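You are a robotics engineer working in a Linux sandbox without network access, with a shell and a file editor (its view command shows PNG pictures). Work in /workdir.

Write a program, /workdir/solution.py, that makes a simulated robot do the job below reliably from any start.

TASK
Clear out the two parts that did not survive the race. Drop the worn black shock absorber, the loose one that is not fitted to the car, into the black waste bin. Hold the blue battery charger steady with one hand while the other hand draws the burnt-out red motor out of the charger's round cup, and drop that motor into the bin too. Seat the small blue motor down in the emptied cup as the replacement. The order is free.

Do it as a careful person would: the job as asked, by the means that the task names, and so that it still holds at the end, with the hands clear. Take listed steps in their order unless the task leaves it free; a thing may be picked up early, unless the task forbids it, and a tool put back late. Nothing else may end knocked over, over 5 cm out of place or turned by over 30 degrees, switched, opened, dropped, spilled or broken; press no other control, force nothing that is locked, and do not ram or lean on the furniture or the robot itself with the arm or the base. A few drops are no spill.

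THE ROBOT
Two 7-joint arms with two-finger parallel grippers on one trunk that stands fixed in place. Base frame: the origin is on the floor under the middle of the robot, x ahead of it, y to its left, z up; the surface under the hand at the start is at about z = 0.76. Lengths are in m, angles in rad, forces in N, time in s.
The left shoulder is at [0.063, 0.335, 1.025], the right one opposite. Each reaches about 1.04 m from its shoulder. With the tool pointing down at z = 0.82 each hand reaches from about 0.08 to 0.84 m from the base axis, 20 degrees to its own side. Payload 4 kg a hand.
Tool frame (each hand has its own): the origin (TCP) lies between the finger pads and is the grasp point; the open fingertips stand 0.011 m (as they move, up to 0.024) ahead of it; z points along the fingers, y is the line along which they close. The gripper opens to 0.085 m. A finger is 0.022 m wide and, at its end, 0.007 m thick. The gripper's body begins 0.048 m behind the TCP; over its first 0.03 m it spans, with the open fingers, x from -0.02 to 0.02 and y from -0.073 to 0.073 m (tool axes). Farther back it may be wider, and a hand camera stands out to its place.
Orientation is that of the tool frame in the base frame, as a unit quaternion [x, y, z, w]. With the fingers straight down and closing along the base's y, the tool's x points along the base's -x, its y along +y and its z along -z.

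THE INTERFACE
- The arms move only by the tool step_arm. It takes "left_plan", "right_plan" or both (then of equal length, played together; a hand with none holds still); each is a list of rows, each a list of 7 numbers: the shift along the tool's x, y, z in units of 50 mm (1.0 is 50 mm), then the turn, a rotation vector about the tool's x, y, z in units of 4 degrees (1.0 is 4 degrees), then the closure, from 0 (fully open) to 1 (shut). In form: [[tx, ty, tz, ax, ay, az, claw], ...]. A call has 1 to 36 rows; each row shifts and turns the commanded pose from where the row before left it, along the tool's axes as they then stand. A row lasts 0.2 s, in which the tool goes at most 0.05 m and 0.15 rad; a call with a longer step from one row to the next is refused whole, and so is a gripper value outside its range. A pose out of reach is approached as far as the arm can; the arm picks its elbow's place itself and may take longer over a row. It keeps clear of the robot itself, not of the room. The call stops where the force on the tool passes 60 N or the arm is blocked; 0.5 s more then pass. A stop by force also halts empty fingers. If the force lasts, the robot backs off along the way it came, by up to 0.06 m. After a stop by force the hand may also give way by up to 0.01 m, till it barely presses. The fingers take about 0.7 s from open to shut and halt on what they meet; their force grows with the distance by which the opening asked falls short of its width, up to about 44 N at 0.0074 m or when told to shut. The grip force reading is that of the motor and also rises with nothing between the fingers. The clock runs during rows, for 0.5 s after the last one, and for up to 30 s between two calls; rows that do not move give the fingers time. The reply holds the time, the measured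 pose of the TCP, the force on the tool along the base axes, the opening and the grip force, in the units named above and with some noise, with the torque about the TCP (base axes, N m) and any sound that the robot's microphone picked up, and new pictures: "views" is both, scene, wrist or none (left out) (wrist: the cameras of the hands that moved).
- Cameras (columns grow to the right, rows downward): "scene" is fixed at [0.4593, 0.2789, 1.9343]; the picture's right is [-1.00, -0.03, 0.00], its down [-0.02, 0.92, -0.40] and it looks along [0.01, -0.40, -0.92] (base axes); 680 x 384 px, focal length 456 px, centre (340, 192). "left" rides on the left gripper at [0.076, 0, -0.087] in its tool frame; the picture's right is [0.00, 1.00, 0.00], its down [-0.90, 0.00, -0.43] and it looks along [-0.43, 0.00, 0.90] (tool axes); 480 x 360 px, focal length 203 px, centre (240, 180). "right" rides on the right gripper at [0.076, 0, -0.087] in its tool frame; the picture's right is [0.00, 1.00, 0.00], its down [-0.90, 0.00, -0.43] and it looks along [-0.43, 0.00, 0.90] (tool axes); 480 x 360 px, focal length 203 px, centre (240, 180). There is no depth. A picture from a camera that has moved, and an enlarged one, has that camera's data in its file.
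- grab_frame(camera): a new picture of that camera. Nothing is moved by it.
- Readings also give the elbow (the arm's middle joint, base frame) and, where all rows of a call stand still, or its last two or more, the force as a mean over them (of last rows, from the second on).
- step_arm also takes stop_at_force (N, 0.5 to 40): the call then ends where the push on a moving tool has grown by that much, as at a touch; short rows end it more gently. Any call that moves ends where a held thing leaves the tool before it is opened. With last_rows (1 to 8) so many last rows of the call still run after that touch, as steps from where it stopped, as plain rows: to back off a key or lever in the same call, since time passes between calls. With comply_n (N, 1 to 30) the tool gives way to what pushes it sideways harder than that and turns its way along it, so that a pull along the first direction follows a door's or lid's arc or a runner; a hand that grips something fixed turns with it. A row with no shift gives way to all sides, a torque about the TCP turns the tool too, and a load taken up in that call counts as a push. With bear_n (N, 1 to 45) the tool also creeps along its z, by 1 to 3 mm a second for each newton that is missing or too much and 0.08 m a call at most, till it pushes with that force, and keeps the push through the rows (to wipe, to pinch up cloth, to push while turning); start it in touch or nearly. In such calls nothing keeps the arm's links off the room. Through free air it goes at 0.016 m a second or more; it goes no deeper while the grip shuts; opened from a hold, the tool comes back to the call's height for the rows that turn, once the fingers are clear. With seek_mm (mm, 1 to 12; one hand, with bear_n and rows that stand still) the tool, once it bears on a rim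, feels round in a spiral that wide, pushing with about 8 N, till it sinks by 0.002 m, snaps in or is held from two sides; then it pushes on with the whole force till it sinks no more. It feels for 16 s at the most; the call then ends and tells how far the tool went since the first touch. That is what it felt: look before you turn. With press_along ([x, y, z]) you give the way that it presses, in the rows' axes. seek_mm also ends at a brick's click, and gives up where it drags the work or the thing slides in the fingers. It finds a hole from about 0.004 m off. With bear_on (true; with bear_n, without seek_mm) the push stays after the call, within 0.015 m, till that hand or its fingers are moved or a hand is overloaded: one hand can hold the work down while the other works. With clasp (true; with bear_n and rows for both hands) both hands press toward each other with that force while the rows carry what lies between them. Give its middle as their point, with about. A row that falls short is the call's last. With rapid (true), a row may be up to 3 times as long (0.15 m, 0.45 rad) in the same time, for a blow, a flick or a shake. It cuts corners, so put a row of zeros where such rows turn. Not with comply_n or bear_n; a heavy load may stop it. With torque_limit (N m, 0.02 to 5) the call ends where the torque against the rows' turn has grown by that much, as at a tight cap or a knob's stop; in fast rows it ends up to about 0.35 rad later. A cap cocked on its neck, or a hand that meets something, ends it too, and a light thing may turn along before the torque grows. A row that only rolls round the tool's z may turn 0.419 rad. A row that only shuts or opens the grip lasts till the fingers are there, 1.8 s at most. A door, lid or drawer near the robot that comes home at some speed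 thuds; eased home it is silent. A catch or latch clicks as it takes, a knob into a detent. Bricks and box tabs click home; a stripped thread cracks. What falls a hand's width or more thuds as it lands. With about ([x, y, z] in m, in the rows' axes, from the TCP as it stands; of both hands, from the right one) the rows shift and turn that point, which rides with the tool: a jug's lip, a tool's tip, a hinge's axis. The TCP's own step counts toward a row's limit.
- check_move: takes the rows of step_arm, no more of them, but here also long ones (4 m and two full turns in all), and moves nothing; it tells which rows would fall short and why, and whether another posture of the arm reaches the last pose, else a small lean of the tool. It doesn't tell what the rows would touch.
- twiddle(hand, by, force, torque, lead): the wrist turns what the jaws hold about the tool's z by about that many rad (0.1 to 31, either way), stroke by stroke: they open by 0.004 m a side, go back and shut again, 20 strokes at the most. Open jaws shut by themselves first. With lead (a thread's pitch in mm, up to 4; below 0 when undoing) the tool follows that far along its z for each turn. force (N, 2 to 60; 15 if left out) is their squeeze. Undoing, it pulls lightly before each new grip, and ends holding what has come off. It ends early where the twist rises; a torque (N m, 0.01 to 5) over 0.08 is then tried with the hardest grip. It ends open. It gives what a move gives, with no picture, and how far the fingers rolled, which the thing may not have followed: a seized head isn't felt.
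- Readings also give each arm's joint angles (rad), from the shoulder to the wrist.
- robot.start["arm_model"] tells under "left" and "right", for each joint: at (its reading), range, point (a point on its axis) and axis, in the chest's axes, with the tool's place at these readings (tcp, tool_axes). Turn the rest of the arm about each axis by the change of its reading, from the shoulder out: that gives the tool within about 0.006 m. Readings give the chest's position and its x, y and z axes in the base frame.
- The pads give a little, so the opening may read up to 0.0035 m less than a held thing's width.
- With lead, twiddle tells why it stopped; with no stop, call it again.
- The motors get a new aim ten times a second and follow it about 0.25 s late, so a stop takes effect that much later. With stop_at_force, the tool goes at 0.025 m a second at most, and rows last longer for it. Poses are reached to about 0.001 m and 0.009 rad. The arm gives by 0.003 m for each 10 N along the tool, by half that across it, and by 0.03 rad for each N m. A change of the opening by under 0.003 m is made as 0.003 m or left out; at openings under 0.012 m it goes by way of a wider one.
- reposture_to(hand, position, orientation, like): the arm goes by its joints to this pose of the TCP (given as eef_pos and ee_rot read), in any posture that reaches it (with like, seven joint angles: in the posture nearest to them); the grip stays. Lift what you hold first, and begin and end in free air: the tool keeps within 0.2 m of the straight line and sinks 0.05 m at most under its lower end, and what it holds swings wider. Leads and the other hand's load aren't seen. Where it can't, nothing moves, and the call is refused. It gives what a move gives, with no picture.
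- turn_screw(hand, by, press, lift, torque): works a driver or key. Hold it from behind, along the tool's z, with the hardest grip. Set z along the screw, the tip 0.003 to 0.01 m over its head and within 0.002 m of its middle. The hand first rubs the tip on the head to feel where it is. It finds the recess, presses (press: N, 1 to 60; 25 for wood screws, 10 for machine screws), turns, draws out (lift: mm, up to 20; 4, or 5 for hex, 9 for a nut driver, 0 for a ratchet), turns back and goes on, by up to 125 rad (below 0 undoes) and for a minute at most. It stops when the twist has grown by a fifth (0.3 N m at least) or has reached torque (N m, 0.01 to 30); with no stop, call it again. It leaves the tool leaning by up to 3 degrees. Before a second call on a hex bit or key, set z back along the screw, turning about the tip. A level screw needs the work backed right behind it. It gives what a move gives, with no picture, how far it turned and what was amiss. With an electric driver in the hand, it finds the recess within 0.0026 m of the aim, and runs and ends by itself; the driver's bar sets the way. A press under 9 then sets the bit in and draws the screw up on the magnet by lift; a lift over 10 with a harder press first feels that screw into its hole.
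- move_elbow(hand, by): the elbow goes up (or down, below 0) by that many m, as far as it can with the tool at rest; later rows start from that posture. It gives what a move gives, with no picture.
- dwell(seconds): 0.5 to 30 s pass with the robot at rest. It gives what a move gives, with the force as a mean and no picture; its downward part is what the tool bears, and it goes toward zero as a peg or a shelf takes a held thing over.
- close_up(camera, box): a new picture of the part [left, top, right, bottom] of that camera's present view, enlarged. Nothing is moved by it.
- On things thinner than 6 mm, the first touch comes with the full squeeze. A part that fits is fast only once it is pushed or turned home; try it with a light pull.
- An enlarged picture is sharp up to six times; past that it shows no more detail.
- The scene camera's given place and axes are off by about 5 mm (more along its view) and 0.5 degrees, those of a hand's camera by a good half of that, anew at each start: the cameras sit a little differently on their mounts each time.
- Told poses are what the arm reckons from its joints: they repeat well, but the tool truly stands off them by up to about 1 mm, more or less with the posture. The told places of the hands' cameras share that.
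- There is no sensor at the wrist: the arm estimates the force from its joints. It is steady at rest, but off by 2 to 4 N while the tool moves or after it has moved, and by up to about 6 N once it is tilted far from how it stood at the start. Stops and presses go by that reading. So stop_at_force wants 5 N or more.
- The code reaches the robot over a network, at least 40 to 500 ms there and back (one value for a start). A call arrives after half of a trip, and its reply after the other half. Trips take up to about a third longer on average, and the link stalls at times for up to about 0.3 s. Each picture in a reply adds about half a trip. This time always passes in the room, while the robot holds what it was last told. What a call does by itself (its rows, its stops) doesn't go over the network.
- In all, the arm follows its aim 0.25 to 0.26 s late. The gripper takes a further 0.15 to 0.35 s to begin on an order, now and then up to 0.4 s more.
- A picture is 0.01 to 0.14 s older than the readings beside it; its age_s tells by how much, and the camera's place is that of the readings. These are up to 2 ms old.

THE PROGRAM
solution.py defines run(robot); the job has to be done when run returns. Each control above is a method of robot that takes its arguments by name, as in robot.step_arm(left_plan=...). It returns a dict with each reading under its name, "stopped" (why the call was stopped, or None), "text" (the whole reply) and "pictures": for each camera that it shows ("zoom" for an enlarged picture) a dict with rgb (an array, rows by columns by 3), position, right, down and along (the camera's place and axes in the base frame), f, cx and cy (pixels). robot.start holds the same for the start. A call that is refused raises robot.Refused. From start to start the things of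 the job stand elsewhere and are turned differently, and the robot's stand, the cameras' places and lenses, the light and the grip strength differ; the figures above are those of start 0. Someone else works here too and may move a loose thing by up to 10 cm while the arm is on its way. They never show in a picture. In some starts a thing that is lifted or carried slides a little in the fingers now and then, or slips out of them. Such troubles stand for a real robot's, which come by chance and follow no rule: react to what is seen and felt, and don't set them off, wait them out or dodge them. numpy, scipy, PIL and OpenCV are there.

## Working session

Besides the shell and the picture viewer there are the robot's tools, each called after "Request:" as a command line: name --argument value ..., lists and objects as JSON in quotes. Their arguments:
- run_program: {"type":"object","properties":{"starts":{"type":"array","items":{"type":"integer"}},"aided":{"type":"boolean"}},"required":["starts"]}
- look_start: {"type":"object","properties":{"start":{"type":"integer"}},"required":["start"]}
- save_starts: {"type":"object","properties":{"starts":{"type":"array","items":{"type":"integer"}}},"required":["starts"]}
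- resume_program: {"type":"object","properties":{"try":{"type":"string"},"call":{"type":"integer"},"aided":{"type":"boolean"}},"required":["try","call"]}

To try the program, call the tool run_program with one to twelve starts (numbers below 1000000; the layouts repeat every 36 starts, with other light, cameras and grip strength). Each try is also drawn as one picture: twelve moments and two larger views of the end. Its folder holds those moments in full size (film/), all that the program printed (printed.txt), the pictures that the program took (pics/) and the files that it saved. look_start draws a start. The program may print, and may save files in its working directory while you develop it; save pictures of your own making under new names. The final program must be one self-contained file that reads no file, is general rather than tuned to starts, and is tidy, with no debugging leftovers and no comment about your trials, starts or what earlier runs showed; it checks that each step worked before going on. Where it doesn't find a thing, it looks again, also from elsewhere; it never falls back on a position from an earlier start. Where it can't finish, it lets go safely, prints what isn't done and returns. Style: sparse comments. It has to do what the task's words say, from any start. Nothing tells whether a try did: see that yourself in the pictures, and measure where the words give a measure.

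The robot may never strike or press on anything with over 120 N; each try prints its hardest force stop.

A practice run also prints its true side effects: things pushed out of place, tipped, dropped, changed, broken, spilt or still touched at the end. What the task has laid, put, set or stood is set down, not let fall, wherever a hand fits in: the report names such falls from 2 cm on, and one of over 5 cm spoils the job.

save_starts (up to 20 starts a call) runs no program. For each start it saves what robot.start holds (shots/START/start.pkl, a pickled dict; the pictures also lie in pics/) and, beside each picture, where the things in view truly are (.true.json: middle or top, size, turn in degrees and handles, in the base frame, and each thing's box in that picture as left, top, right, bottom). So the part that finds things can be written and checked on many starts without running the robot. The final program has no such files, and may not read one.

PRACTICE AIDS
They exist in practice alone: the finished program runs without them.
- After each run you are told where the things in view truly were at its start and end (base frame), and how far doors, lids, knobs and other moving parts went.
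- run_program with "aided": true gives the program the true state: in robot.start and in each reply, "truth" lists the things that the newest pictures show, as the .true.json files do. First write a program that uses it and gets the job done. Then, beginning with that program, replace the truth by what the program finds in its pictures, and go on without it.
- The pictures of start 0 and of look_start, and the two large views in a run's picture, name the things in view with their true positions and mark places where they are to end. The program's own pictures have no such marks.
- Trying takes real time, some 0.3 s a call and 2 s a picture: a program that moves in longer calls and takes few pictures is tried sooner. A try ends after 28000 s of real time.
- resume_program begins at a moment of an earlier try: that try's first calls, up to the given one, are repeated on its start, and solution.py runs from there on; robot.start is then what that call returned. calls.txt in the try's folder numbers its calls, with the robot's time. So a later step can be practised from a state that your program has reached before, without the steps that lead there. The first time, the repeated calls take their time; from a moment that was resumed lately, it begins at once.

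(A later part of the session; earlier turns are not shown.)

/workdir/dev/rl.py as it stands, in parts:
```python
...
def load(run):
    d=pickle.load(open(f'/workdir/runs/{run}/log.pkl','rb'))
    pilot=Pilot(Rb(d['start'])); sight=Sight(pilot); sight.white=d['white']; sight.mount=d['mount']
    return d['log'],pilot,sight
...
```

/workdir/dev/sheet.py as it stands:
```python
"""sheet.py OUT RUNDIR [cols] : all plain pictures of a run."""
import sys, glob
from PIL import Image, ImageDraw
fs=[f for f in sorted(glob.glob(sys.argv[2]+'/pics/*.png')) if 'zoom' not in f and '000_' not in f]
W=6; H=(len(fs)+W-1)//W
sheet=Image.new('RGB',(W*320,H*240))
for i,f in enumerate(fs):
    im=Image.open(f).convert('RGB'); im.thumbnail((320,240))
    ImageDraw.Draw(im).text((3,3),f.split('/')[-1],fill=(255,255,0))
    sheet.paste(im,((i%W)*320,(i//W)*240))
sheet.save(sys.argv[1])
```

Request:
run_program --starts '[540001,546232,552463,558694,564925,571156,577387,583618,589849,596080,602311,608542]'

```text
start 540001: the program ran to its end; ended at 174 s after 99 calls; force stops 0; side effects: none; picture: runs/052_start540001/film.png
truly, at the start (base frame, m): shock absorber middle [0.834, -0.078, 0.781], turned -90.0 degrees; waste bin middle [0.324, -0.133, 0.895], turned 13.0 degrees; battery charger middle [0.605, 0.164, 0.79], turned 3.0 degrees; electric motor middle [0.661, 0.145, 0.829], turned 3.0 degrees; electric motor middle [0.796, 0.13, 0.8], turned 3.0 degrees; charger motor cup top [0.661, 0.145, 0.802], turned 3.0 degrees
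truly, at the end (base frame, m): shock absorber middle [0.346, -0.146, 0.772], turned 21.0 degrees; waste bin middle [0.325, -0.142, 0.895], turned 13.0 degrees; battery charger middle [0.605, 0.164, 0.79], turned 3.0 degrees; electric motor middle [0.332, -0.192, 0.782], turned 4.0 degrees; electric motor middle [0.662, 0.145, 0.829], turned 13.0 degrees; charger motor cup top [0.661, 0.145, 0.802], turned 3.0 degrees; upper washers drawer middle [0.93, 0.319, 1.008], slid to 0.0 (shut 0.0, open 0.125); upper wheel nuts drawer middle [0.93, 0.416, 1.008], slid to 0.0 (shut 0.0, open 0.125); drive pins drawer middle [0.93, 0.513, 1.008], slid to 0.0 (shut 0.0, open 0.125); lower washers drawer middle [0.93, 0.319, 0.935], slid to 0.0 (shut 0.0, open 0.125); battery charger cord middle [0.692, 0.221, 0.81]; motor shaft middle [0.662, 0.145, 0.836], turned to -0.0 degrees (shut 0.0, open 360.0); front right car wheel middle [0.656, -0.177, 0.793], turned to -0.0 degrees (shut 0.0, open 360.0); lower wheel nuts drawer middle [0.93, 0.416, 0.935], slid to 0.0 (shut 0.0, open 0.125); right steering hub middle [0.659, -0.193, 0.792], turned to -0.0 degrees (shut -18.0, open 18.0); sponge middle [0.59, 0.38, 0.776]
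truly, parts that move: charger start key slides from 0 (shut) to 2 (open) mm: -0 at the start, -0 to -0 on the way, -0 at the end; lower washers drawer slides from 0 (shut) to 125 (open) mm: 0 at the start, 0 to 0 on the way, 0 at the end; upper washers drawer slides from 0 (shut) to 125 (open) mm: 0 at the start, 0 to 0 on the way, 0 at the end; upper bearings drawer slides from 0 (shut) to 125 (open) mm: 0 at the start, 0 to 0 on the way, 0 at the end; lower bearings drawer slides from 0 (shut) to 125 (open) mm: 0 at the start, 0 to 0 on the way, 0 at the end; motor shaft turns from 0 (shut) to 360 (open) degrees: 0 at the start, 0 to 0.2 on the way, -0 at the end; motor shaft turns from 0 (shut) to 360 (open) degrees: 0 at the start, 0 to 0 on the way, 0 at the end; motor shaft turns from 0 (shut) to 360 (open) degrees: 0 at the start, 0 to 0 on the way, -0 at the end
Done: the shock absorber and the red motor are in the bin, and the blue motor is in the cup.

start 546232: the program ran to its end; ended at 181 s after 103 calls; force stops 0; side effects: none; picture: runs/052_start546232/film.png
truly, at the start (base frame, m): shock absorber middle [0.884, -0.078, 0.781], turned -90.0 degrees; waste bin middle [0.354, -0.206, 0.895], turned 104.0 degrees; battery charger middle [0.685, 0.027, 0.79], turned 9.0 degrees; electric motor middle [0.743, 0.014, 0.829], turned 9.0 degrees; electric motor middle [0.99, 0.169, 0.8], turned -31.0 degrees; charger motor cup top [0.743, 0.014, 0.802], turned 9.0 degrees
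truly, at the end (base frame, m): waste bin middle [0.354, -0.206, 0.895], turned 104.0 degrees; battery charger middle [0.685, 0.027, 0.79], turned 9.0 degrees; electric motor middle [0.325, -0.234, 0.791], turned -2.0 degrees; electric motor middle [0.743, 0.015, 0.829], turned -51.0 degrees; charger motor cup top [0.743, 0.014, 0.802], turned 9.0 degrees; charger mode dial middle [0.649, -0.034, 0.81], turned to 0.0 degrees (shut 0.0, open 120.0); motor shaft middle [0.743, 0.015, 0.836], turned to -0.0 degrees (shut 0.0, open 360.0); front right car wheel middle [0.706, -0.177, 0.793], turned to -0.0 degrees (shut 0.0, open 360.0); charger start key middle [0.699, -0.026, 0.802], slid to -0.0 (shut 0.0, open 0.002); front suspension arm middle [0.701, -0.212, 0.782], turned to -0.0 degrees (shut 0.0, open 6.0); aerial nut middle [0.803, -0.258, 0.823], turned -90.0 degrees
truly, parts that move: motor shaft turns from 0 (shut) to 360 (open) degrees: 0 at the start, 0 to 0 on the way, 0 at the end; motor shaft turns from 0 (shut) to 360 (open) degrees: -0 at the start, -0 to -0 on the way, -0 at the end; charger mode dial turns from 0 (shut) to 120 (open) degrees: 0 at the start, 0 to 0 on the way, 0 at the end; motor shaft turns from 0 (shut) to 360 (open) degrees: 0 at the start, 0 to 0 on the way, -0 at the end; charger start key slides from 0 (shut) to 2 (open) mm: -0 at the start, -0 to -0 on the way, -0 at the end; front right car wheel turns from 0 (shut) to 360 (open) degrees: -0 at the start, -0 to -0 on the way, -0 at the end; right steering hub turns from -18 (shut) to 18 (open) degrees: -0 at the start, -0 to -0 on the way, -0 at the end; front suspension arm turns from 0 (shut) to 6 (open) degrees: -0 at the start, -0 to -0 on the way, -0 at the end
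Done: the shock absorber and the red motor are in the bin, and the blue motor is in the cup.

start 552463: the program ran to its end; ended at 326 s after 170 calls; force stops 0; side effects: motor on the floor; picture: runs/052_start552463/film.png
truly, at the start (base frame, m): shock absorber middle [0.884, -0.028, 0.781], turned -90.0 degrees; waste bin middle [0.442, -0.132, 0.895], turned 141.0 degrees; battery charger middle [0.669, 0.129, 0.79], turned 179.0 degrees; electric motor middle [0.614, 0.151, 0.829], turned 179.0 degrees; electric motor middle [0.902, 0.224, 0.8], turned 92.0 degrees; charger motor cup top [0.614, 0.151, 0.802], turned 179.0 degrees; kitchen scale tare button middle [0.284, -0.555, 0.779], slid to -0.0 (shut 0.0, open 0.002)
truly, at the end (base frame, m): waste bin middle [0.442, -0.132, 0.895], turned 141.0 degrees; battery charger middle [0.669, 0.129, 0.79], turned 180.0 degrees; electric motor middle [0.615, 0.151, 0.829], turned 91.0 degrees; charger motor cup top [0.614, 0.151, 0.802], turned 180.0 degrees; upper washers drawer middle [0.98, 0.369, 1.008], slid to 0.0 (shut 0.0, open 0.125); motor shaft middle [0.615, 0.151, 0.836], turned to -0.0 degrees (shut 0.0, open 360.0); upper wheel nuts drawer middle [0.98, 0.466, 1.008], slid to 0.0 (shut 0.0, open 0.125); charger mode dial middle [0.715, 0.183, 0.81], turned to 0.0 degrees (shut 0.0, open 120.0); charger start key middle [0.665, 0.184, 0.802], slid to -0.0 (shut 0.0, open 0.002); sponge middle [0.64, 0.43, 0.776]; spray bottle trigger middle [0.885, -0.472, 0.985], turned to -0.0 degrees (shut 0.0, open 20.0); lower washers drawer middle [0.98, 0.369, 0.935], slid to 0.0 (shut 0.0, open 0.125); battery pack middle [0.718, 0.42, 0.771], turned -82.0 degrees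; paint brush middle [0.55, 0.44, 0.768], turned -90.0 degrees
truly, parts that move: kitchen scale tare button slides from 0 (shut) to 2 (open) mm: -0 at the start, -0 to -0 on the way, -0 at the end; right steering hub turns from -18 (shut) to 18 (open) degrees: -0 at the start, -0 to -0 on the way, -0 at the end; front right car wheel turns from 0 (shut) to 360 (open) degrees: -0 at the start, -0 to -0 on the way, -0 at the end; front suspension arm turns from 0 (shut) to 6 (open) degrees: -0 at the start, -0 to -0 on the way, -0 at the end; front suspension arm turns from 0 (shut) to 6 (open) degrees: -0 at the start, -0 to -0 on the way, -0 at the end; front left car wheel turns from 0 (shut) to 360 (open) degrees: -0 at the start, -0 to -0 on the way, -0 at the end; charger mode dial turns from 0 (shut) to 120 (open) degrees: 0 at the start, 0 to 0 on the way, 0 at the end; charger start key slides from 0 (shut) to 2 (open) mm: -0 at the start, -0 to -0 on the way, -0 at the end
Not done: the red motor is not in the bin (the red motor is nowhere to be seen).

start 558694: the program ran to its end; ended at 162 s after 96 calls; force stops 0; side effects: none; picture: runs/052_start558694/film.png
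truly, at the start (base frame, m): shock absorber middle [0.834, -0.078, 0.781], turned -90.0 degrees; waste bin middle [0.402, -0.286, 0.895], turned 89.0 degrees; battery charger middle [0.606, 0.071, 0.79], turned -149.0 degrees; electric motor middle [0.548, 0.061, 0.829], turned -149.0 degrees; electric motor middle [0.781, -0.026, 0.8], turned -4.0 degrees; charger motor cup top [0.548, 0.061, 0.802], turned -149.0 degrees
truly, at the end (base frame, m): waste bin middle [0.402, -0.287, 0.895], turned 89.0 degrees; battery charger middle [0.606, 0.071, 0.79], turned -149.0 degrees; electric motor middle [0.405, -0.335, 0.782], turned 147.0 degrees; electric motor middle [0.548, 0.06, 0.829], turned -4.0 degrees; charger motor cup top [0.548, 0.061, 0.802], turned -149.0 degrees; motor shaft middle [0.548, 0.06, 0.836], turned to -0.0 degrees (shut 0.0, open 360.0); charger mode dial middle [0.616, 0.14, 0.81], turned to 0.0 degrees (shut 0.0, open 120.0); charger start key middle [0.573, 0.115, 0.802], slid to -0.0 (shut 0.0, open 0.002); front right car wheel middle [0.656, -0.177, 0.793], turned to -0.0 degrees (shut 0.0, open 360.0); front suspension arm middle [0.651, -0.212, 0.782], turned to -0.0 degrees (shut 0.0, open 6.0); upper washers drawer middle [0.93, 0.319, 1.008], slid to 0.0 (shut 0.0, open 0.125); battery charger cord middle [0.697, 0.006, 0.794]; front suspension arm middle [0.645, -0.291, 0.782], turned to -0.0 degrees (shut 0.0, open 6.0)
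truly, parts that move: charger mode dial turns from 0 (shut) to 120 (open) degrees: 0 at the start, 0 to 0 on the way, 0 at the end; motor shaft turns from 0 (shut) to 360 (open) degrees: 0 at the start, 0 to 2.8 on the way, -0 at the end; charger start key slides from 0 (shut) to 2 (open) mm: -0 at the start, -0 to -0 on the way, -0 at the end; motor shaft turns from 0 (shut) to 360 (open) degrees: 0 at the start, 0 to 0 on the way, 0 at the end; motor shaft turns from 0 (shut) to 360 (open) degrees: 0 at the start, 0 to 0 on the way, 0 at the end; front right car wheel turns from 0 (shut) to 360 (open) degrees: -0 at the start, -0 to -0 on the way, -0 at the end; front left car wheel turns from 0 (shut) to 360 (open) degrees: -0 at the start, -0 to -0 on the way, -0 at the end; front suspension arm turns from 0 (shut) to 6 (open) degrees: -0 at the start, -0 to -0 on the way, -0 at the end
Done: the shock absorber and the red motor are in the bin, and the blue motor is in the cup.

start 564925: the program ran to its end; ended at 273 s after 142 calls; force stops 0; side effects: none; picture: runs/052_start564925/film.png
truly, at the start (base frame, m): shock absorber middle [0.834, -0.128, 0.781], turned -90.0 degrees; waste bin middle [0.329, -0.308, 0.895], turned 93.0 degrees; battery charger middle [0.595, 0.059, 0.79], turned -124.0 degrees; electric motor middle [0.546, 0.026, 0.829], turned -124.0 degrees; electric motor middle [0.854, 0.147, 0.8], turned 147.0 degrees; charger motor cup top [0.546, 0.026, 0.802], turned -124.0 degrees
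truly, at the end (base frame, m): waste bin middle [0.329, -0.309, 0.895], turned 93.0 degrees; battery charger middle [0.595, 0.059, 0.79], turned -124.0 degrees; electric motor middle [0.341, -0.374, 0.792], turned -142.0 degrees; electric motor middle [0.546, 0.027, 0.829], turned 135.0 degrees; upper wheel nuts drawer middle [0.93, 0.366, 1.008], slid to 0.0 (shut 0.0, open 0.125); upper washers drawer middle [0.93, 0.269, 1.008], slid to 0.0 (shut 0.0, open 0.125); drive pins drawer middle [0.93, 0.463, 1.008], slid to 0.0 (shut 0.0, open 0.125); lower wheel nuts drawer middle [0.93, 0.366, 0.935], slid to 0.0 (shut 0.0, open 0.125); lower washers drawer middle [0.93, 0.269, 0.935], slid to 0.0 (shut 0.0, open 0.125); spray bottle trigger middle [0.835, -0.572, 0.985], turned to -0.0 degrees (shut 0.0, open 20.0); sponge middle [0.59, 0.33, 0.776]; shocks drawer middle [0.93, 0.463, 0.935], slid to 0.0 (shut 0.0, open 0.125); upper screws drawer middle [0.93, 0.56, 1.008], slid to 0.0 (shut 0.0, open 0.125); battery pack middle [0.668, 0.32, 0.771], turned -82.0 degrees; battery pack middle [0.505, -0.62, 0.771], turned -94.0 degrees; oil bottle cap middle [0.755, -0.58, 0.863], turned -90.0 degrees
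truly, parts that move: motor shaft turns from 0 (shut) to 360 (open) degrees: 0 at the start, 0 to 0.2 on the way, 0 at the end; charger mode dial turns from 0 (shut) to 120 (open) degrees: 0 at the start, 0 to 0 on the way, 0 at the end; charger start key slides from 0 (shut) to 2 (open) mm: -0 at the start, -0 to -0 on the way, -0 at the end; motor shaft turns from 0 (shut) to 360 (open) degrees: -0 at the start, -0 to -0 on the way, -0 at the end; motor shaft turns from 0 (shut) to 360 (open) degrees: 0 at the start, 0 to 0 on the way, 0 at the end; front right car wheel turns from 0 (shut) to 360 (open) degrees: -0 at the start, -0 to -0 on the way, -0 at the end; lower washers drawer slides from 0 (shut) to 125 (open) mm: 0 at the start, 0 to 0 on the way, 0 at the end; right steering hub turns from -18 (shut) to 18 (open) degrees: -0 at the start, -0 to -0 on the way, -0 at the end
Done: the shock absorber and the red motor are in the bin, and the blue motor is in the cup.

start 571156: the program ran to its end; ended at 156 s after 97 calls; force stops 0; side effects: none; picture: runs/052_start571156/film.png
truly, at the start (base frame, m): shock absorber middle [0.834, -0.028, 0.781], turned -90.0 degrees; waste bin middle [0.364, 0.039, 0.895], turned -58.0 degrees; battery charger middle [0.65, 0.18, 0.79], turned -90.0 degrees; electric motor middle [0.628, 0.125, 0.829], turned -90.0 degrees; electric motor middle [0.893, 0.214, 0.8], turned 24.0 degrees; charger motor cup top [0.628, 0.125, 0.802], turned -90.0 degrees
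truly, at the end (base frame, m): shock absorber middle [0.39, 0.104, 0.772], turned 160.0 degrees; waste bin middle [0.365, 0.036, 0.895], turned -58.0 degrees; battery charger middle [0.65, 0.18, 0.79], turned -90.0 degrees; electric motor middle [0.629, 0.126, 0.829], turned -36.0 degrees; charger motor cup top [0.628, 0.125, 0.802], turned -90.0 degrees; drive pins drawer middle [0.93, 0.563, 1.008], slid to 0.0 (shut 0.0, open 0.125); upper wheel nuts drawer middle [0.93, 0.466, 1.008], slid to 0.0 (shut 0.0, open 0.125); upper washers drawer middle [0.93, 0.369, 1.008], slid to 0.0 (shut 0.0, open 0.125); shocks drawer middle [0.93, 0.563, 0.935], slid to 0.0 (shut 0.0, open 0.125); sponge middle [0.59, 0.43, 0.776]; lower wheel nuts drawer middle [0.93, 0.466, 0.935], slid to 0.0 (shut 0.0, open 0.125); battery pack middle [0.668, 0.42, 0.771], turned -82.0 degrees
truly, parts that move: motor shaft turns from 0 (shut) to 360 (open) degrees: 0 at the start, 0 to 1.5 on the way, 0 at the end; motor shaft turns from 0 (shut) to 360 (open) degrees: 0 at the start, 0 to 0 on the way, 0 at the end; motor shaft turns from 0 (shut) to 360 (open) degrees: 0 at the start, 0 to 0 on the way, 0 at the end; charger mode dial turns from 0 (shut) to 120 (open) degrees: 0 at the start, 0 to 0 on the way, 0 at the end; charger start key slides from 0 (shut) to 2 (open) mm: -0 at the start, -0 to -0 on the way, -0 at the end; lower washers drawer slides from 0 (shut) to 125 (open) mm: 0 at the start, 0 to 0 on the way, 0 at the end; upper bearings drawer slides from 0 (shut) to 125 (open) mm: 0 at the start, 0 to 0 on the way, 0 at the end; front right car wheel turns from 0 (shut) to 360 (open) degrees: -0 at the start, -0 to -0 on the way, -0 at the end
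Done: the shock absorber and the red motor are in the bin, and the blue motor is in the cup.

start 577387: the program ran to its end; ended at 204 s after 101 calls; force stops 0; side effects: none; picture: runs/052_start577387/film.png
truly, at the start (base frame, m): shock absorber middle [0.834, -0.028, 0.781], turned -90.0 degrees; waste bin middle [0.413, -0.165, 0.895], turned -25.0 degrees; battery charger middle [0.462, 0.202, 0.79], turned 159.0 degrees; electric motor middle [0.419, 0.242, 0.829], turned 159.0 degrees; electric motor middle [0.937, 0.249, 0.8], turned -1.0 degrees; charger motor cup top [0.419, 0.242, 0.802], turned 159.0 degrees; spray bottle trigger middle [0.835, -0.472, 0.985], turned to -0.0 degrees (shut 0.0, open 20.0)
truly, at the end (base frame, m): shock absorber middle [0.421, -0.165, 0.772], turned 172.0 degrees; waste bin middle [0.409, -0.165, 0.895], turned -25.0 degrees; battery charger middle [0.462, 0.202, 0.79], turned 159.0 degrees; electric motor middle [0.36, -0.122, 0.782], turned 92.0 degrees; electric motor middle [0.419, 0.241, 0.829], turned 50.0 degrees; charger motor cup top [0.419, 0.242, 0.802], turned 159.0 degrees; charger mode dial middle [0.523, 0.236, 0.81], turned to 0.0 degrees (shut 0.0, open 120.0); front right car wheel middle [0.656, -0.127, 0.793], turned to -0.0 degrees (shut 0.0, open 360.0); motor shaft middle [0.419, 0.241, 0.836], turned to -0.0 degrees (shut 0.0, open 360.0); right steering hub middle [0.659, -0.143, 0.792], turned to -0.0 degrees (shut -18.0, open 18.0); front suspension arm middle [0.651, -0.162, 0.782], turned to -0.0 degrees (shut 0.0, open 6.0); charger start key middle [0.477, 0.255, 0.802], slid to -0.0 (shut 0.0, open 0.002); front left car wheel middle [0.644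, -0.276, 0.793], turned to -0.0 degrees (shut 0.0, open 360.0); front suspension arm middle [0.645, -0.241, 0.782], turned to -0.0 degrees (shut 0.0, open 6.0); model car chassis middle [0.765, -0.204, 0.817], turned -90.0 degrees
truly, parts that move: spray bottle trigger turns from 0 (shut) to 20 (open) degrees: -0 at the start, -0 to -0 on the way, -0 at the end; upper washers drawer slides from 0 (shut) to 125 (open) mm: 0 at the start, 0 to 0 on the way, 0 at the end; upper wheel nuts drawer slides from 0 (shut) to 125 (open) mm: 0 at the start, 0 to 0 on the way, 0 at the end; front right car wheel turns from 0 (shut) to 360 (open) degrees: -0 at the start, -0 to -0 on the way, -0 at the end; right steering hub turns from -18 (shut) to 18 (open) degrees: -0 at the start, -0 to -0 on the way, -0 at the end; front suspension arm turns from 0 (shut) to 6 (open) degrees: -0 at the start, -0 to -0 on the way, -0 at the end; front left car wheel turns from 0 (shut) to 360 (open) degrees: -0 at the start, -0 to -0 on the way, -0 at the end; front suspension arm turns from 0 (shut) to 6 (open) degrees: -0 at the start, -0 to -0 on the way, -0 at the end
Done: the shock absorber and the red motor are in the bin, and the blue motor is in the cup.

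start 583618: the program ran to its end; ended at 191 s after 99 calls; force stops 0; side effects: none; picture: runs/052_start583618/film.png
truly, at the start (base frame, m): shock absorber middle [0.834, -0.078, 0.781], turned -90.0 degrees; waste bin middle [0.399, -0.192, 0.895], turned -129.0 degrees; battery charger middle [0.408, 0.152, 0.79], turned -111.0 degrees; electric motor middle [0.368, 0.108, 0.829], turned -111.0 degrees; electric motor middle [0.959, 0.187, 0.8], turned 106.0 degrees; charger motor cup top [0.368, 0.108, 0.802], turned -111.0 degrees; charger mode dial middle [0.374, 0.213, 0.81], turned to 0.0 degrees (shut 0.0, open 120.0); charger start key middle [0.355, 0.167, 0.802], slid to -0.0 (shut 0.0, open 0.002)
truly, at the end (base frame, m): waste bin middle [0.399, -0.192, 0.895], turned -129.0 degrees; battery charger middle [0.408, 0.152, 0.79], turned -111.0 degrees; electric motor middle [0.361, -0.204, 0.782], turned -120.0 degrees; electric motor middle [0.367, 0.107, 0.829], turned -1.0 degrees; charger motor cup top [0.368, 0.108, 0.802], turned -111.0 degrees; front right car wheel middle [0.656, -0.177, 0.793], turned to -0.0 degrees (shut 0.0, open 360.0); front suspension arm middle [0.651, -0.212, 0.782], turned to -0.0 degrees (shut 0.0, open 6.0); front suspension arm middle [0.645, -0.291, 0.782], turned to -0.0 degrees (shut 0.0, open 6.0); front left car wheel middle [0.644, -0.326, 0.793], turned to -0.0 degrees (shut 0.0, open 360.0)
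truly, parts that move: charger mode dial turns from 0 (shut) to 120 (open) degrees: 0 at the start, 0 to 0 on the way, 0 at the end; charger start key slides from 0 (shut) to 2 (open) mm: -0 at the start, -0 to -0 on the way, -0 at the end; motor shaft turns from 0 (shut) to 360 (open) degrees: -0 at the start, -0 to -0 on the way, -0 at the end; front right car wheel turns from 0 (shut) to 360 (open) degrees: -0 at the start, -0 to -0 on the way, -0 at the end; front suspension arm turns from 0 (shut) to 6 (open) degrees: -0 at the start, -0 to -0 on the way, -0 at the end; spur gear turns from 0 (shut) to 360 (open) degrees: -0 at the start, -0 to -0 on the way, -0 at the end; right steering hub turns from -18 (shut) to 18 (open) degrees: -0 at the start, -0 to -0 on the way, -0 at the end; front suspension arm turns from 0 (shut) to 6 (open) degrees: -0 at the start, -0 to -0 on the way, -0 at the end
Done: the shock absorber and the red motor are in the bin, and the blue motor is in the cup.

start 589849: the program ran to its end; ended at 177 s after 100 calls; force stops 0; side effects: none; picture: runs/052_start589849/film.png
truly, at the start (base frame, m): shock absorber middle [0.834, -0.078, 0.781], turned -90.0 degrees; waste bin middle [0.3, -0.217, 0.895], turned -152.0 degrees; battery charger middle [0.603, 0.134, 0.79], turned -57.0 degrees; electric motor middle [0.615, 0.076, 0.829], turned -57.0 degrees; electric motor middle [0.778, 0.133, 0.8], turned -169.0 degrees; charger motor cup top [0.615, 0.076, 0.802], turned -57.0 degrees
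truly, at the end (base frame, m): waste bin middle [0.3, -0.217, 0.895], turned -151.0 degrees; battery charger middle [0.603, 0.134, 0.79], turned -57.0 degrees; electric motor middle [0.614, 0.077, 0.829], turned -174.0 degrees; charger motor cup top [0.615, 0.076, 0.802], turned -57.0 degrees; spray bottle trigger middle [0.835, -0.522, 0.985], turned to -0.0 degrees (shut 0.0, open 20.0); motor shaft middle [0.614, 0.077, 0.836], turned to -0.0 degrees (shut 0.0, open 360.0); oil bottle cap middle [0.755, -0.53, 0.863], turned -90.0 degrees; charger mode dial middle [0.533, 0.142, 0.81], turned to 0.0 degrees (shut 0.0, open 120.0); charger start key middle [0.56, 0.1, 0.802], slid to -0.0 (shut 0.0, open 0.002); measuring cup middle [0.67, -0.525, 0.79], turned -90.0 degrees; shock oil bottle middle [0.755, -0.53, 0.814], turned -90.0 degrees; battery pack middle [0.575, -0.56, 0.771], turned -87.0 degrees; upper washers drawer middle [0.93, 0.319, 1.008], slid to 0.0 (shut 0.0, open 0.125); battery pack middle [0.505, -0.57, 0.771], turned -94.0 degrees; battery charger cord middle [0.745, 0.061, 0.79]; spray bottle middle [0.872, -0.522, 0.895], turned 0.0 degrees
truly, parts that move: motor shaft turns from 0 (shut) to 360 (open) degrees: 0 at the start, 0 to 0 on the way, -0 at the end; lower washers drawer slides from 0 (shut) to 125 (open) mm: 0 at the start, 0 to 0 on the way, 0 at the end; upper washers drawer slides from 0 (shut) to 125 (open) mm: 0 at the start, 0 to 0 on the way, 0 at the end; upper bearings drawer slides from 0 (shut) to 125 (open) mm: 0 at the start, 0 to 0 on the way, 0 at the end; lower bearings drawer slides from 0 (shut) to 125 (open) mm: 0 at the start, 0 to 0 on the way, 0 at the end; charger mode dial turns from 0 (shut) to 120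 (open) degrees: 0 at the start, 0 to 0 on the way, 0 at the end; charger start key slides from 0 (shut) to 2 (open) mm: -0 at the start, -0 to -0 on the way, -0 at the end; motor shaft turns from 0 (shut) to 360 (open) degrees: 0 at the start, 0 to 0 on the way, 0 at the end
Done: the shock absorber and the red motor are in the bin, and the blue motor is in the cup.

start 596080: the program ran to its end; ended at 198 s after 105 calls; force stops 0; side effects: none; picture: runs/052_start596080/film.png
truly, at the start (base frame, m): shock absorber middle [0.834, -0.028, 0.781], turned -90.0 degrees; waste bin middle [0.396, -0.2, 0.895], turned 155.0 degrees; battery charger middle [0.524, 0.212, 0.79], turned 167.0 degrees; electric motor middle [0.475, 0.245, 0.829], turned 167.0 degrees; electric motor middle [0.866, 0.258, 0.8], turned 92.0 degrees; charger motor cup top [0.475, 0.245, 0.802], turned 167.0 degrees
truly, at the end (base frame, m): shock absorber middle [0.335, -0.218, 0.772], turned 61.0 degrees; waste bin middle [0.396, -0.199, 0.895], turned 156.0 degrees; battery charger middle [0.524, 0.212, 0.79], turned 168.0 degrees; electric motor middle [0.412, -0.149, 0.782], turned 157.0 degrees; electric motor middle [0.476, 0.245, 0.829], turned 117.0 degrees; spray bottle trigger middle [0.835, -0.472, 0.985], turned to -0.0 degrees (shut 0.0, open 20.0); oil bottle cap middle [0.755, -0.48, 0.863], turned -90.0 degrees; motor shaft middle [0.476, 0.245, 0.836], turned to 0.0 degrees (shut 0.0, open 360.0); charger mode dial middle [0.58, 0.255, 0.81], turned to 0.0 degrees (shut 0.0, open 120.0); charger start key middle [0.531, 0.267, 0.802], slid to -0.0 (shut 0.0, open 0.002); measuring cup middle [0.67, -0.475, 0.79], turned -90.0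 degrees; battery pack middle [0.575, -0.51, 0.771], turned -87.0 degrees; charger plug middle [0.473, 0.08, 0.781], turned -90.0 degrees; shock oil bottle middle [0.755, -0.48, 0.814], turned -90.0 degrees; battery pack middle [0.505, -0.52, 0.771], turned -94.0 degrees
truly, parts that move: charger mode dial turns from 0 (shut) to 120 (open) degrees: 0 at the start, 0 to 0 on the way, 0 at the end; charger start key slides from 0 (shut) to 2 (open) mm: -0 at the start, -0 to -0 on the way, -0 at the end; motor shaft turns from 0 (shut) to 360 (open) degrees: -0 at the start, -0 to 0.1 on the way, 0 at the end; upper washers drawer slides from 0 (shut) to 125 (open) mm: 0 at the start, 0 to 0 on the way, 0 at the end; upper wheel nuts drawer slides from 0 (shut) to 125 (open) mm: 0 at the start, 0 to 0 on the way, 0 at the end; lower washers drawer slides from 0 (shut) to 125 (open) mm: 0 at the start, 0 to 0 on the way, 0 at the end; lower wheel nuts drawer slides from 0 (shut) to 125 (open) mm: 0 at the start, 0 to 0 on the way, 0 at the end; upper bearings drawer slides from 0 (shut) to 125 (open) mm: 0 at the start, 0 to 0 on the way, 0 at the end
Done: the shock absorber and the red motor are in the bin, and the blue motor is in the cup.

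start 602311: the program ran to its end; ended at 176 s after 98 calls; force stops 0; side effects: none; picture: runs/052_start602311/film.png
truly, at the start (base frame, m): shock absorber middle [0.834, -0.078, 0.781], turned -90.0 degrees; waste bin middle [0.324, -0.195, 0.895], turned 140.0 degrees; battery charger middle [0.519, 0.089, 0.79], turned -16.0 degrees; electric motor middle [0.566, 0.053, 0.829], turned -16.0 degrees; electric motor middle [0.792, 0.198, 0.8], turned 63.0 degrees; charger motor cup top [0.566, 0.053, 0.802], turned -16.0 degrees; charger mode dial middle [0.461, 0.049, 0.81], turned to 0.0 degrees (shut 0.0, open 120.0)
truly, at the end (base frame, m): shock absorber middle [0.283, -0.151, 0.772], turned 83.0 degrees; waste bin middle [0.324, -0.195, 0.895], turned 140.0 degrees; battery charger middle [0.519, 0.089, 0.79], turned -16.0 degrees; electric motor middle [0.565, 0.053, 0.829], turned 64.0 degrees; charger motor cup top [0.566, 0.053, 0.802], turned -16.0 degrees; motor shaft middle [0.565, 0.053, 0.836], turned to -0.0 degrees (shut 0.0, open 360.0); charger start key middle [0.509, 0.035, 0.802], slid to -0.0 (shut 0.0, open 0.002); charger mode dial middle [0.461, 0.049, 0.81], turned to 0.0 degrees (shut 0.0, open 120.0); battery charger cord middle [0.694, 0.096, 0.789]; upper washers drawer middle [0.93, 0.319, 1.008], slid to 0.0 (shut 0.0, open 0.125); kitchen scale middle [0.32, -0.55, 0.769], turned -90.0 degrees; battery pack middle [0.505, -0.57, 0.771], turned -94.0 degrees
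truly, parts that move: charger mode dial turns from 0 (shut) to 120 (open) degrees: 0 at the start, 0 to 0 on the way, 0 at the end; lower washers drawer slides from 0 (shut) to 125 (open) mm: 0 at the start, 0 to 0 on the way, 0 at the end; upper washers drawer slides from 0 (shut) to 125 (open) mm: 0 at the start, 0 to 0 on the way, 0 at the end; upper bearings drawer slides from 0 (shut) to 125 (open) mm: 0 at the start, 0 to 0 on the way, 0 at the end; lower bearings drawer slides from 0 (shut) to 125 (open) mm: 0 at the start, 0 to 0 on the way, 0 at the end; motor shaft turns from 0 (shut) to 360 (open) degrees: 0 at the start, 0 to 0.2 on the way, -0 at the end; charger start key slides from 0 (shut) to 2 (open) mm: -0 at the start, -0 to -0 on the way, -0 at the end; front right car wheel turns from 0 (shut) to 360 (open) degrees: -0 at the start, -0 to -0 on the way, -0 at the end
Done: the shock absorber and the red motor are in the bin, and the blue motor is in the cup.

start 608542: the program ran to its end; ended at 180 s after 96 calls; force stops 0; side effects: none; picture: runs/052_start608542/film.png
truly, at the start (base frame, m): shock absorber middle [0.834, -0.078, 0.781], turned -90.0 degrees; waste bin middle [0.356, -0.283, 0.895], turned 163.0 degrees; battery charger middle [0.554, 0.081, 0.79], turned 148.0 degrees; electric motor middle [0.519, 0.128, 0.829], turned 148.0 degrees; electric motor middle [0.874, 0.122, 0.8], turned -179.0 degrees; charger motor cup top [0.519, 0.128, 0.802], turned 148.0 degrees
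truly, at the end (base frame, m): shock absorber middle [0.374, -0.274, 0.772], turned -141.0 degrees; waste bin middle [0.356, -0.283, 0.895], turned 163.0 degrees; battery charger middle [0.554, 0.081, 0.79], turned 148.0 degrees; electric motor middle [0.33, -0.242, 0.782], turned 115.0 degrees; electric motor middle [0.52, 0.128, 0.829], turned 173.0 degrees; motor shaft middle [0.52, 0.128, 0.836], turned to 0.0 degrees (shut 0.0, open 360.0); charger mode dial middle [0.621, 0.103, 0.81], turned to 0.0 degrees (shut 0.0, open 120.0); charger start key middle [0.579, 0.13, 0.802], slid to -0.0 (shut 0.0, open 0.002); upper washers drawer middle [0.93, 0.319, 1.008], slid to 0.0 (shut 0.0, open 0.125); battery pack middle [0.505, -0.57, 0.771], turned -94.0 degrees
truly, parts that move: charger mode dial turns from 0 (shut) to 120 (open) degrees: 0 at the start, 0 to 0 on the way, 0 at the end; motor shaft turns from 0 (shut) to 360 (open) degrees: -0 at the start, -0 to -0 on the way, 0 at the end; charger start key slides from 0 (shut) to 2 (open) mm: -0 at the start, -0 to -0 on the way, -0 at the end; front right car wheel turns from 0 (shut) to 360 (open) degrees: -0 at the start, -0 to -0 on the way, -0 at the end; right steering hub turns from -18 (shut) to 18 (open) degrees: -0 at the start, -0 to -0 on the way, -0 at the end; front suspension arm turns from 0 (shut) to 6 (open) degrees: -0 at the start, -0 to -0 on the way, -0 at the end; front suspension arm turns from 0 (shut) to 6 (open) degrees: -0 at the start, -0 to -0 on the way, -0 at the end; front suspension arm turns from 0 (shut) to 6 (open) degrees: -0 at the start, -0 to -0 on the way, -0 at the end
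Done: the shock absorber and the red motor are in the bin, and the blue motor is in the cup.
```

```bash
cd /workdir; sed -n 30,75p runs/052_start552463/calls.txt; grep -c dwell runs/052_*/calls.txt; python dev/sheet.py v/s552.png runs/052_start552463
```

```text
30 52.9 s grab_frame
31 55.4 s step_arm
32 57.7 s step_arm
33 60.0 s step_arm
34 61.3 s step_arm
35 62.3 s step_arm
36 64.1 s step_arm
37 64.4 s grab_frame
38 69.6 s reposture_to
39 71.7 s reposture_to
40 75.4 s step_arm
41 77.0 s step_arm
42 79.8 s dwell
43 80.1 s grab_frame
44 82.1 s reposture_to
45 82.4 s grab_frame
46 84.7 s reposture_to
47 85.0 s grab_frame
48 87.7 s reposture_to
49 88.0 s grab_frame
50 90.9 s reposture_to
51 91.2 s grab_frame
52 93.3 s step_arm
53 97.0 s reposture_to
54 99.2 s reposture_to
55 99.5 s grab_frame
56 102.5 s reposture_to
57 105.5 s reposture_to
58 105.8 s grab_frame
59 109.5 s reposture_to
60 109.8 s grab_frame
61 112.4 s reposture_to
62 112.7 s grab_frame
63 115.2 s reposture_to
64 115.5 s grab_frame
65 118.8 s reposture_to
66 121.1 s reposture_to
67 121.4 s grab_frame
68 125.3 s reposture_to
69 125.6 s grab_frame
70 128.9 s reposture_to
71 129.2 s grab_frame
72 133.0 s step_arm
73 135.5 s reposture_to
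74 137.6 s reposture_to
75 138.6 s step_arm
runs/052_start540001/calls.txt:0
runs/052_start546232/calls.txt:0
runs/052_start552463/calls.txt:2
runs/052_start558694/calls.txt:0
runs/052_start564925/calls.txt:2
runs/052_start571156/calls.txt:0
runs/052_start577387/calls.txt:0
runs/052_start583618/calls.txt:0
runs/052_start589849/calls.txt:0
runs/052_start596080/calls.txt:0
runs/052_start602311/calls.txt:0
runs/052_start608542/calls.txt:0
```

View /workdir/v/s552.png

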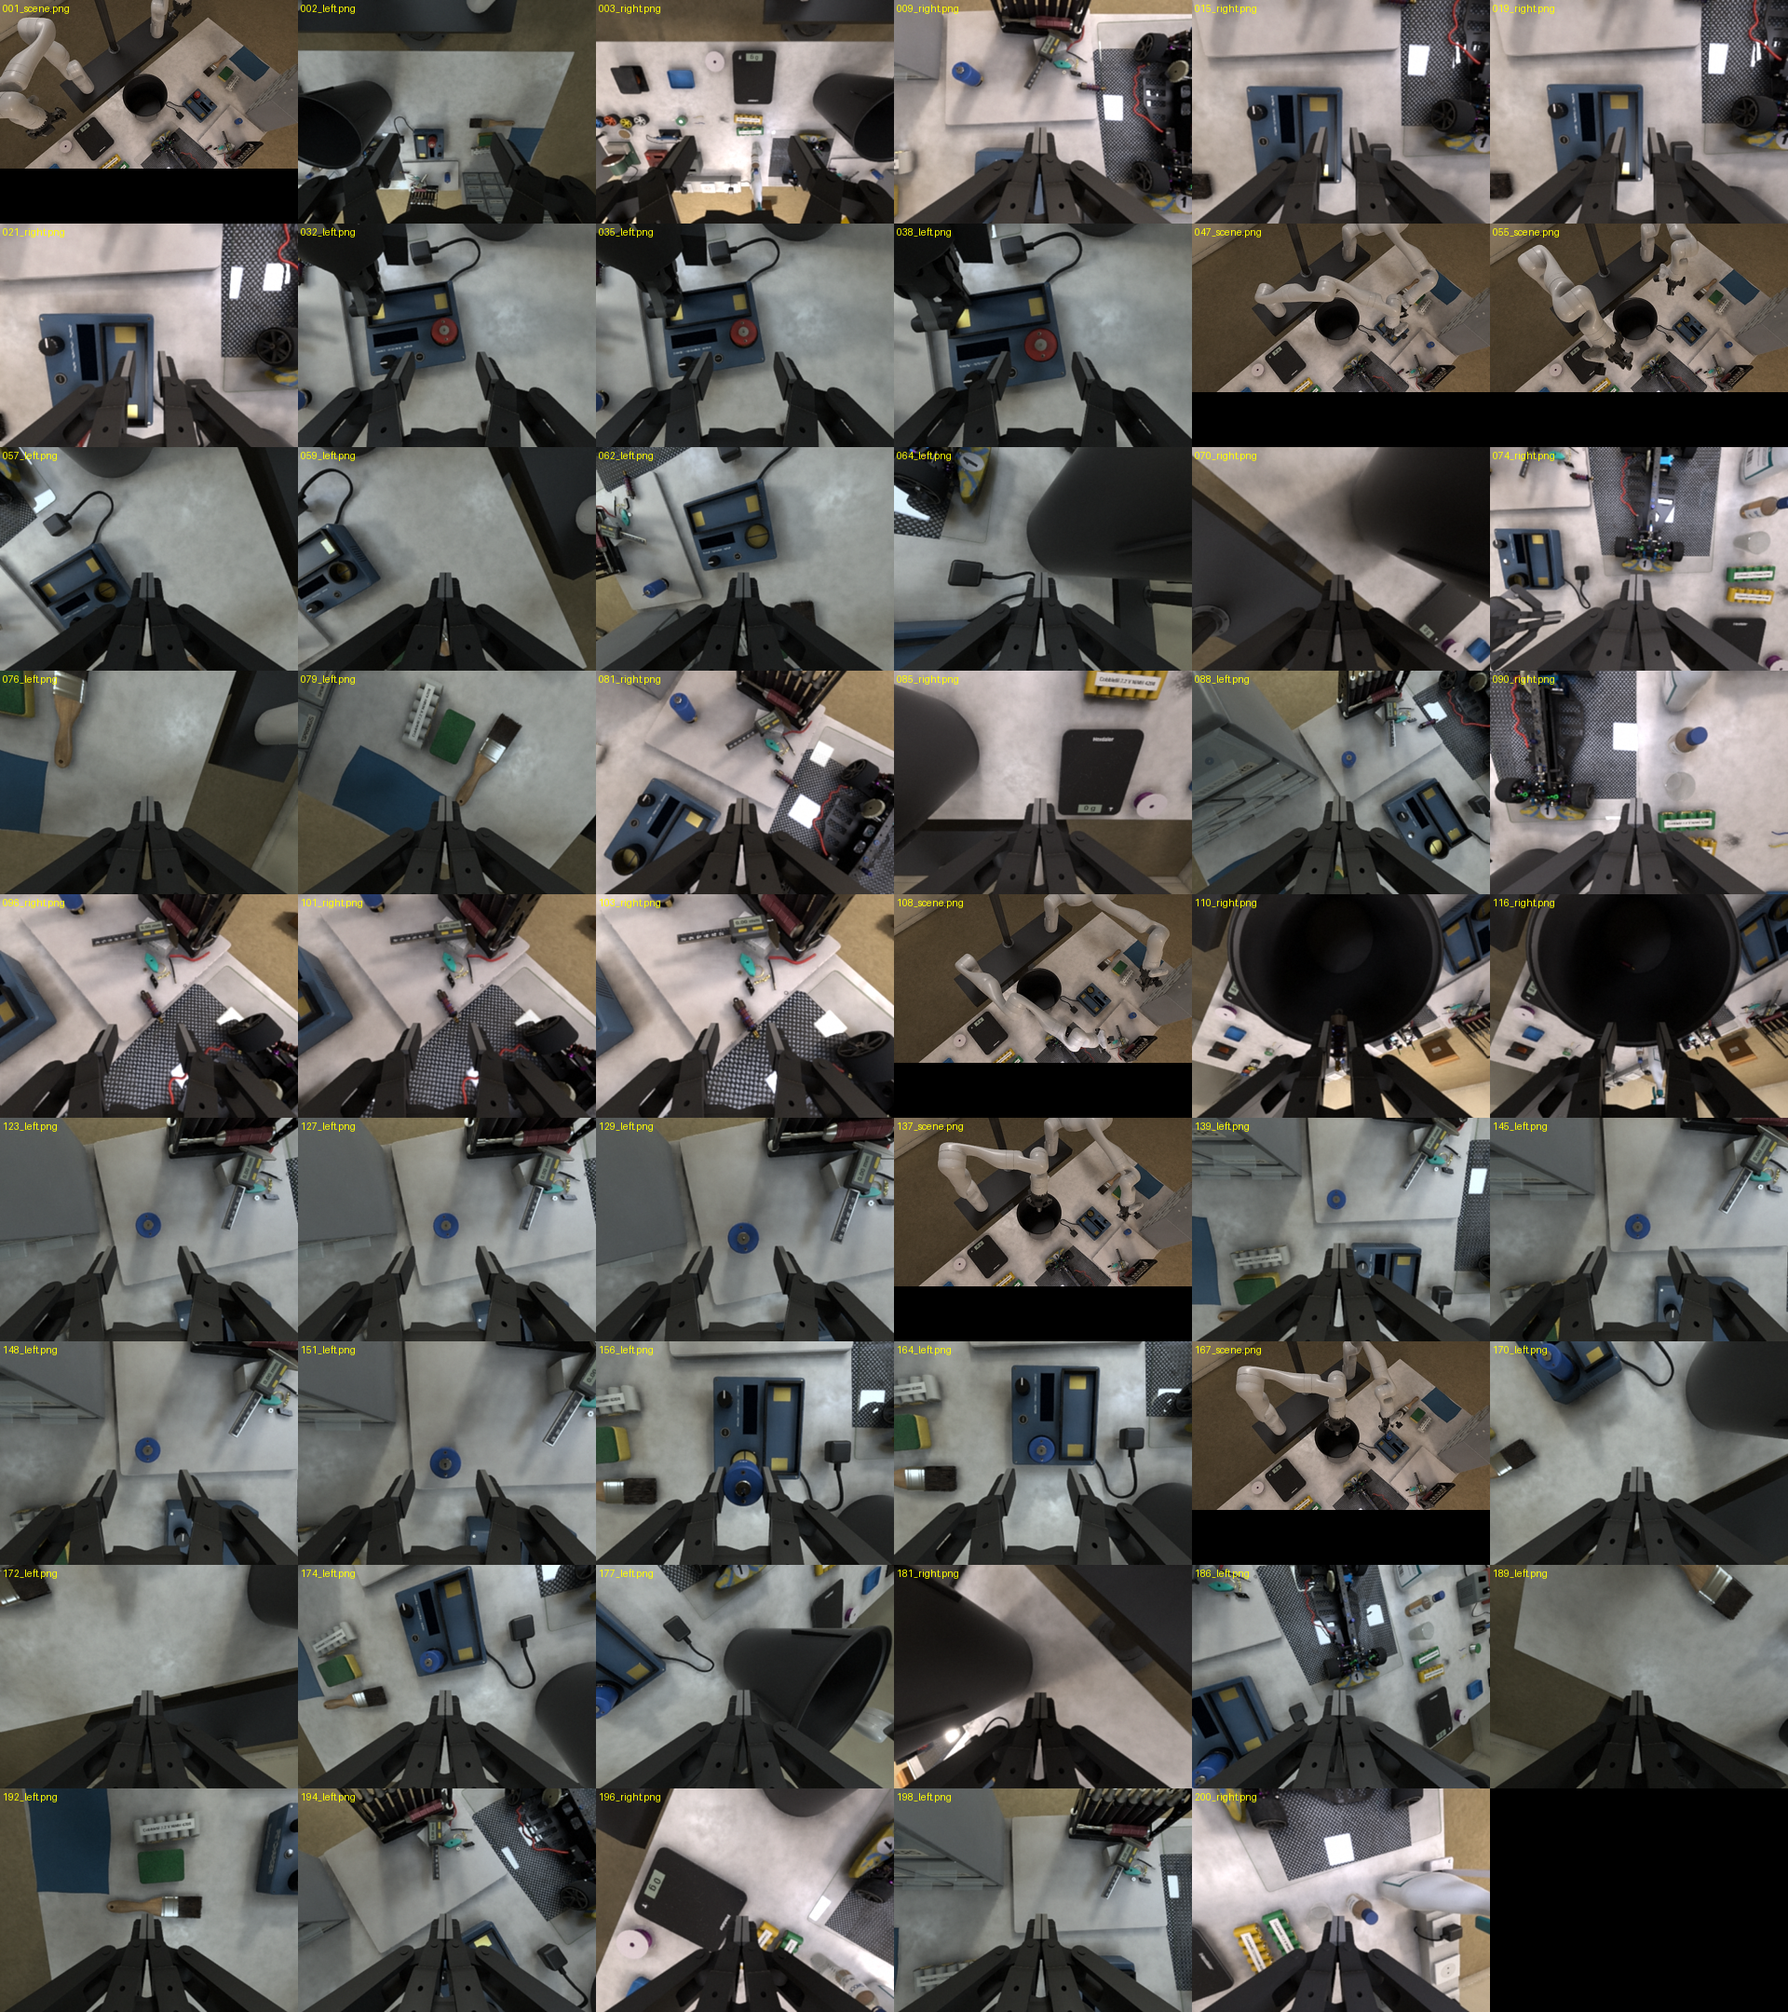

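```bash
cd /workdir; cat dev/watch.py dev/exp_dump.py; ls runs/052_start552463/film; python - <<'E'
import json
for f in ('038_left','057_left'):
    print(json.load(open(f'/workdir/runs/052_start552463/pics/{f}.json')))
E
grep -n "^TABLE\b\|^TABLE \|^TABLE," solution.py
```

```text
import cv2, numpy as np
def run(robot):
    ims = []
    for k in range(2):
        for cam in ("left", "scene"):
            p = robot.grab_frame(camera=cam)["pictures"][cam]
            ims.append(cv2.resize(np.ascontiguousarray(p["rgb"]), (640, 440)))
        robot.dwell(seconds=5)
    print(robot.start["left_eef_pos"], robot.start["left_width"], robot.start["left_force"])
    cv2.imwrite("wait.png", np.vstack([np.hstack(ims[:2]), np.hstack(ims[2:])])[..., ::-1])
def run(robot):
    import pickle
    pickle.dump({k: v for k, v in robot.start.items() if k != "pictures"}, open("st.pkl", "wb"))
00_0s.png
01_22s.png
02_40s.png
03_64s.png
04_80s.png
05_99s.png
06_125s.png
07_151s.png
08_192s.png
09_236s.png
10_273s.png
11_326s.png
{'position': [0.613, 0.1523, 0.9968], 'right': [-0.9847, 0.1748, -0.0035], 'down': [0.1744, 0.9815, -0.0796], 'along': [-0.0105, -0.0791, -0.9968], 'f': 202.8, 'cx': 240.0, 'cy': 180.0, 'age_s': 0.033}
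{'position': [0.483, 0.0959, 1.0627], 'right': [-0.8645, 0.5026, 0.0014], 'down': [0.4946, 0.8501, 0.1807], 'along': [0.0896, 0.1569, -0.9835], 'f': 202.8, 'cx': 240.0, 'cy': 180.0, 'age_s': 0.024}
30:TABLE = (-0.71, 0.13, -1.5, 0.585)
```

View /workdir/runs/052_start552463/pics/055_scene.png

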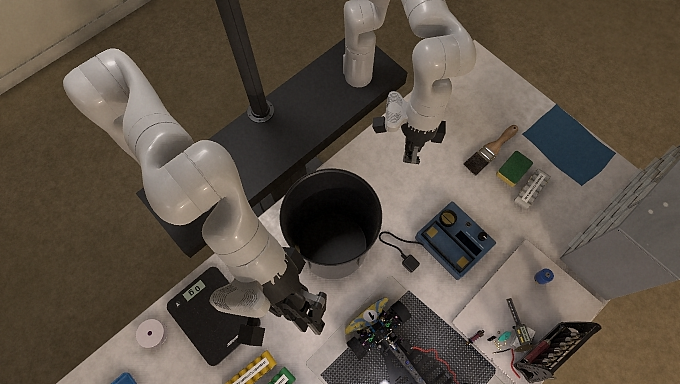

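```bash
cd /workdir; cat > solution.py <<'E'
import cv2, numpy as np
def run(robot):
    ims = []
    s = robot.start
    print(s["left_eef_pos"], s["left_ee_rot"], s["left_width"], s["text"][:600])
    for k in range(9):
        r = robot.grab_frame(camera="scene")
        p = r["pictures"]["scene"]
        ims.append(np.ascontiguousarray(p["rgb"])[20:320, 220:560])
    cv2.imwrite("wait.png", cv2.resize(np.vstack([np.hstack(ims[i:i+3]) for i in (0,3,6)])[..., ::-1], None, fx=1.5, fy=1.5))
E
```

```text
(no output)
```

Request:
resume_program --try "052_start552463" --call 40

```text
start 552463: the program ran to its end; ended at 80 s after 9 calls; force stops 0; side effects: motor on the floor; picture: runs/053_start552463/film.png
truly, at the start (base frame, m): shock absorber middle [0.884, -0.028, 0.781], turned -90.0 degrees; waste bin middle [0.442, -0.132, 0.895], turned 141.0 degrees; battery charger middle [0.669, 0.129, 0.79], turned 179.0 degrees; electric motor middle [0.614, 0.151, 0.829], turned 179.0 degrees; electric motor middle [0.902, 0.224, 0.8], turned 92.0 degrees; charger motor cup top [0.614, 0.151, 0.802], turned 179.0 degrees; kitchen scale tare button middle [0.284, -0.555, 0.779], slid to -0.0 (shut 0.0, open 0.002)
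truly, at the end (base frame, m): shock absorber middle [0.884, -0.028, 0.781], turned -90.0 degrees; waste bin middle [0.442, -0.132, 0.895], turned 141.0 degrees; battery charger middle [0.669, 0.129, 0.79], turned 180.0 degrees; electric motor middle [0.121, 0.272, 0.018], turned -154.0 degrees; electric motor middle [0.902, 0.224, 0.8], turned 92.0 degrees; charger motor cup top [0.614, 0.151, 0.802], turned 180.0 degrees; battery charger cord middle [0.561, 0.006, 0.779]; charger plug middle [0.632, -0.014, 0.781], turned -89.0 degrees; charger start key middle [0.665, 0.184, 0.802], slid to -0.0 (shut 0.0, open 0.002); charger mode dial middle [0.715, 0.183, 0.81], turned to 0.0 degrees (shut 0.0, open 120.0); spray bottle trigger middle [0.885, -0.472, 0.985], turned to -0.0 degrees (shut 0.0, open 20.0); front right car wheel middle [0.706, -0.127, 0.793], turned to -0.0 degrees (shut 0.0, open 360.0); right steering hub middle [0.709, -0.143, 0.792], turned to -0.0 degrees (shut -18.0, open 18.0)
truly, parts that move: kitchen scale tare button slides from 0 (shut) to 2 (open) mm: -0 at the start, -0 to -0 on the way, -0 at the end; right steering hub turns from -18 (shut) to 18 (open) degrees: -0 at the start, -0 to -0 on the way, -0 at the end; front right car wheel turns from 0 (shut) to 360 (open) degrees: -0 at the start, -0 to -0 on the way, -0 at the end; front suspension arm turns from 0 (shut) to 6 (open) degrees: -0 at the start, -0 to -0 on the way, -0 at the end; front suspension arm turns from 0 (shut) to 6 (open) degrees: -0 at the start, -0 to -0 on the way, -0 at the end; front left car wheel turns from 0 (shut) to 360 (open) degrees: -0 at the start, -0 to -0 on the way, -0 at the end; charger mode dial turns from 0 (shut) to 120 (open) degrees: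 0 at the start, 0 to 0 on the way, 0 at the end; charger start key slides from 0 (shut) to 2 (open) mm: -0 at the start, -0 to -0 on the way, -0 at the end
[0.4742, 0.0813, 1.1008] [-0.347, 0.936, -0.059, -0.002] 0.0169 t: 75.4
left_eef_pos: [0.4742, 0.0813, 1.1008]
left_ee_rot: [-0.347, 0.936, -0.059, -0.002]
left_force: [0.6, 1.1, 0.1]
left_ft_torque: [0.03, 0.0, -0.16]
left_width: 0.0169
left_finger_force: 1.9
left_joint angles: [0.44, 0.347, -0.07, 1.265, -0.056, 1.443, 1.932]
left_elbow: [0.191, 0.2739, 1.4211]
right_eef_pos: [0.6188, -0.3348, 1.3]
right_ee_rot: [0.827, -0.477, 0.257, -0.149]
right_force: [0.6, 1.1, -1.8]
right_ft_torque: [-0.14, -0.32, -0.02]
right_width: 0.022
right_finger_force: 0.0
right_joint angles: [0.0, 0.222, 0.024, 0.958, -0.019, 1.36, -1.025]
right_elbow: [0.153, -0.3349, 1.43
```

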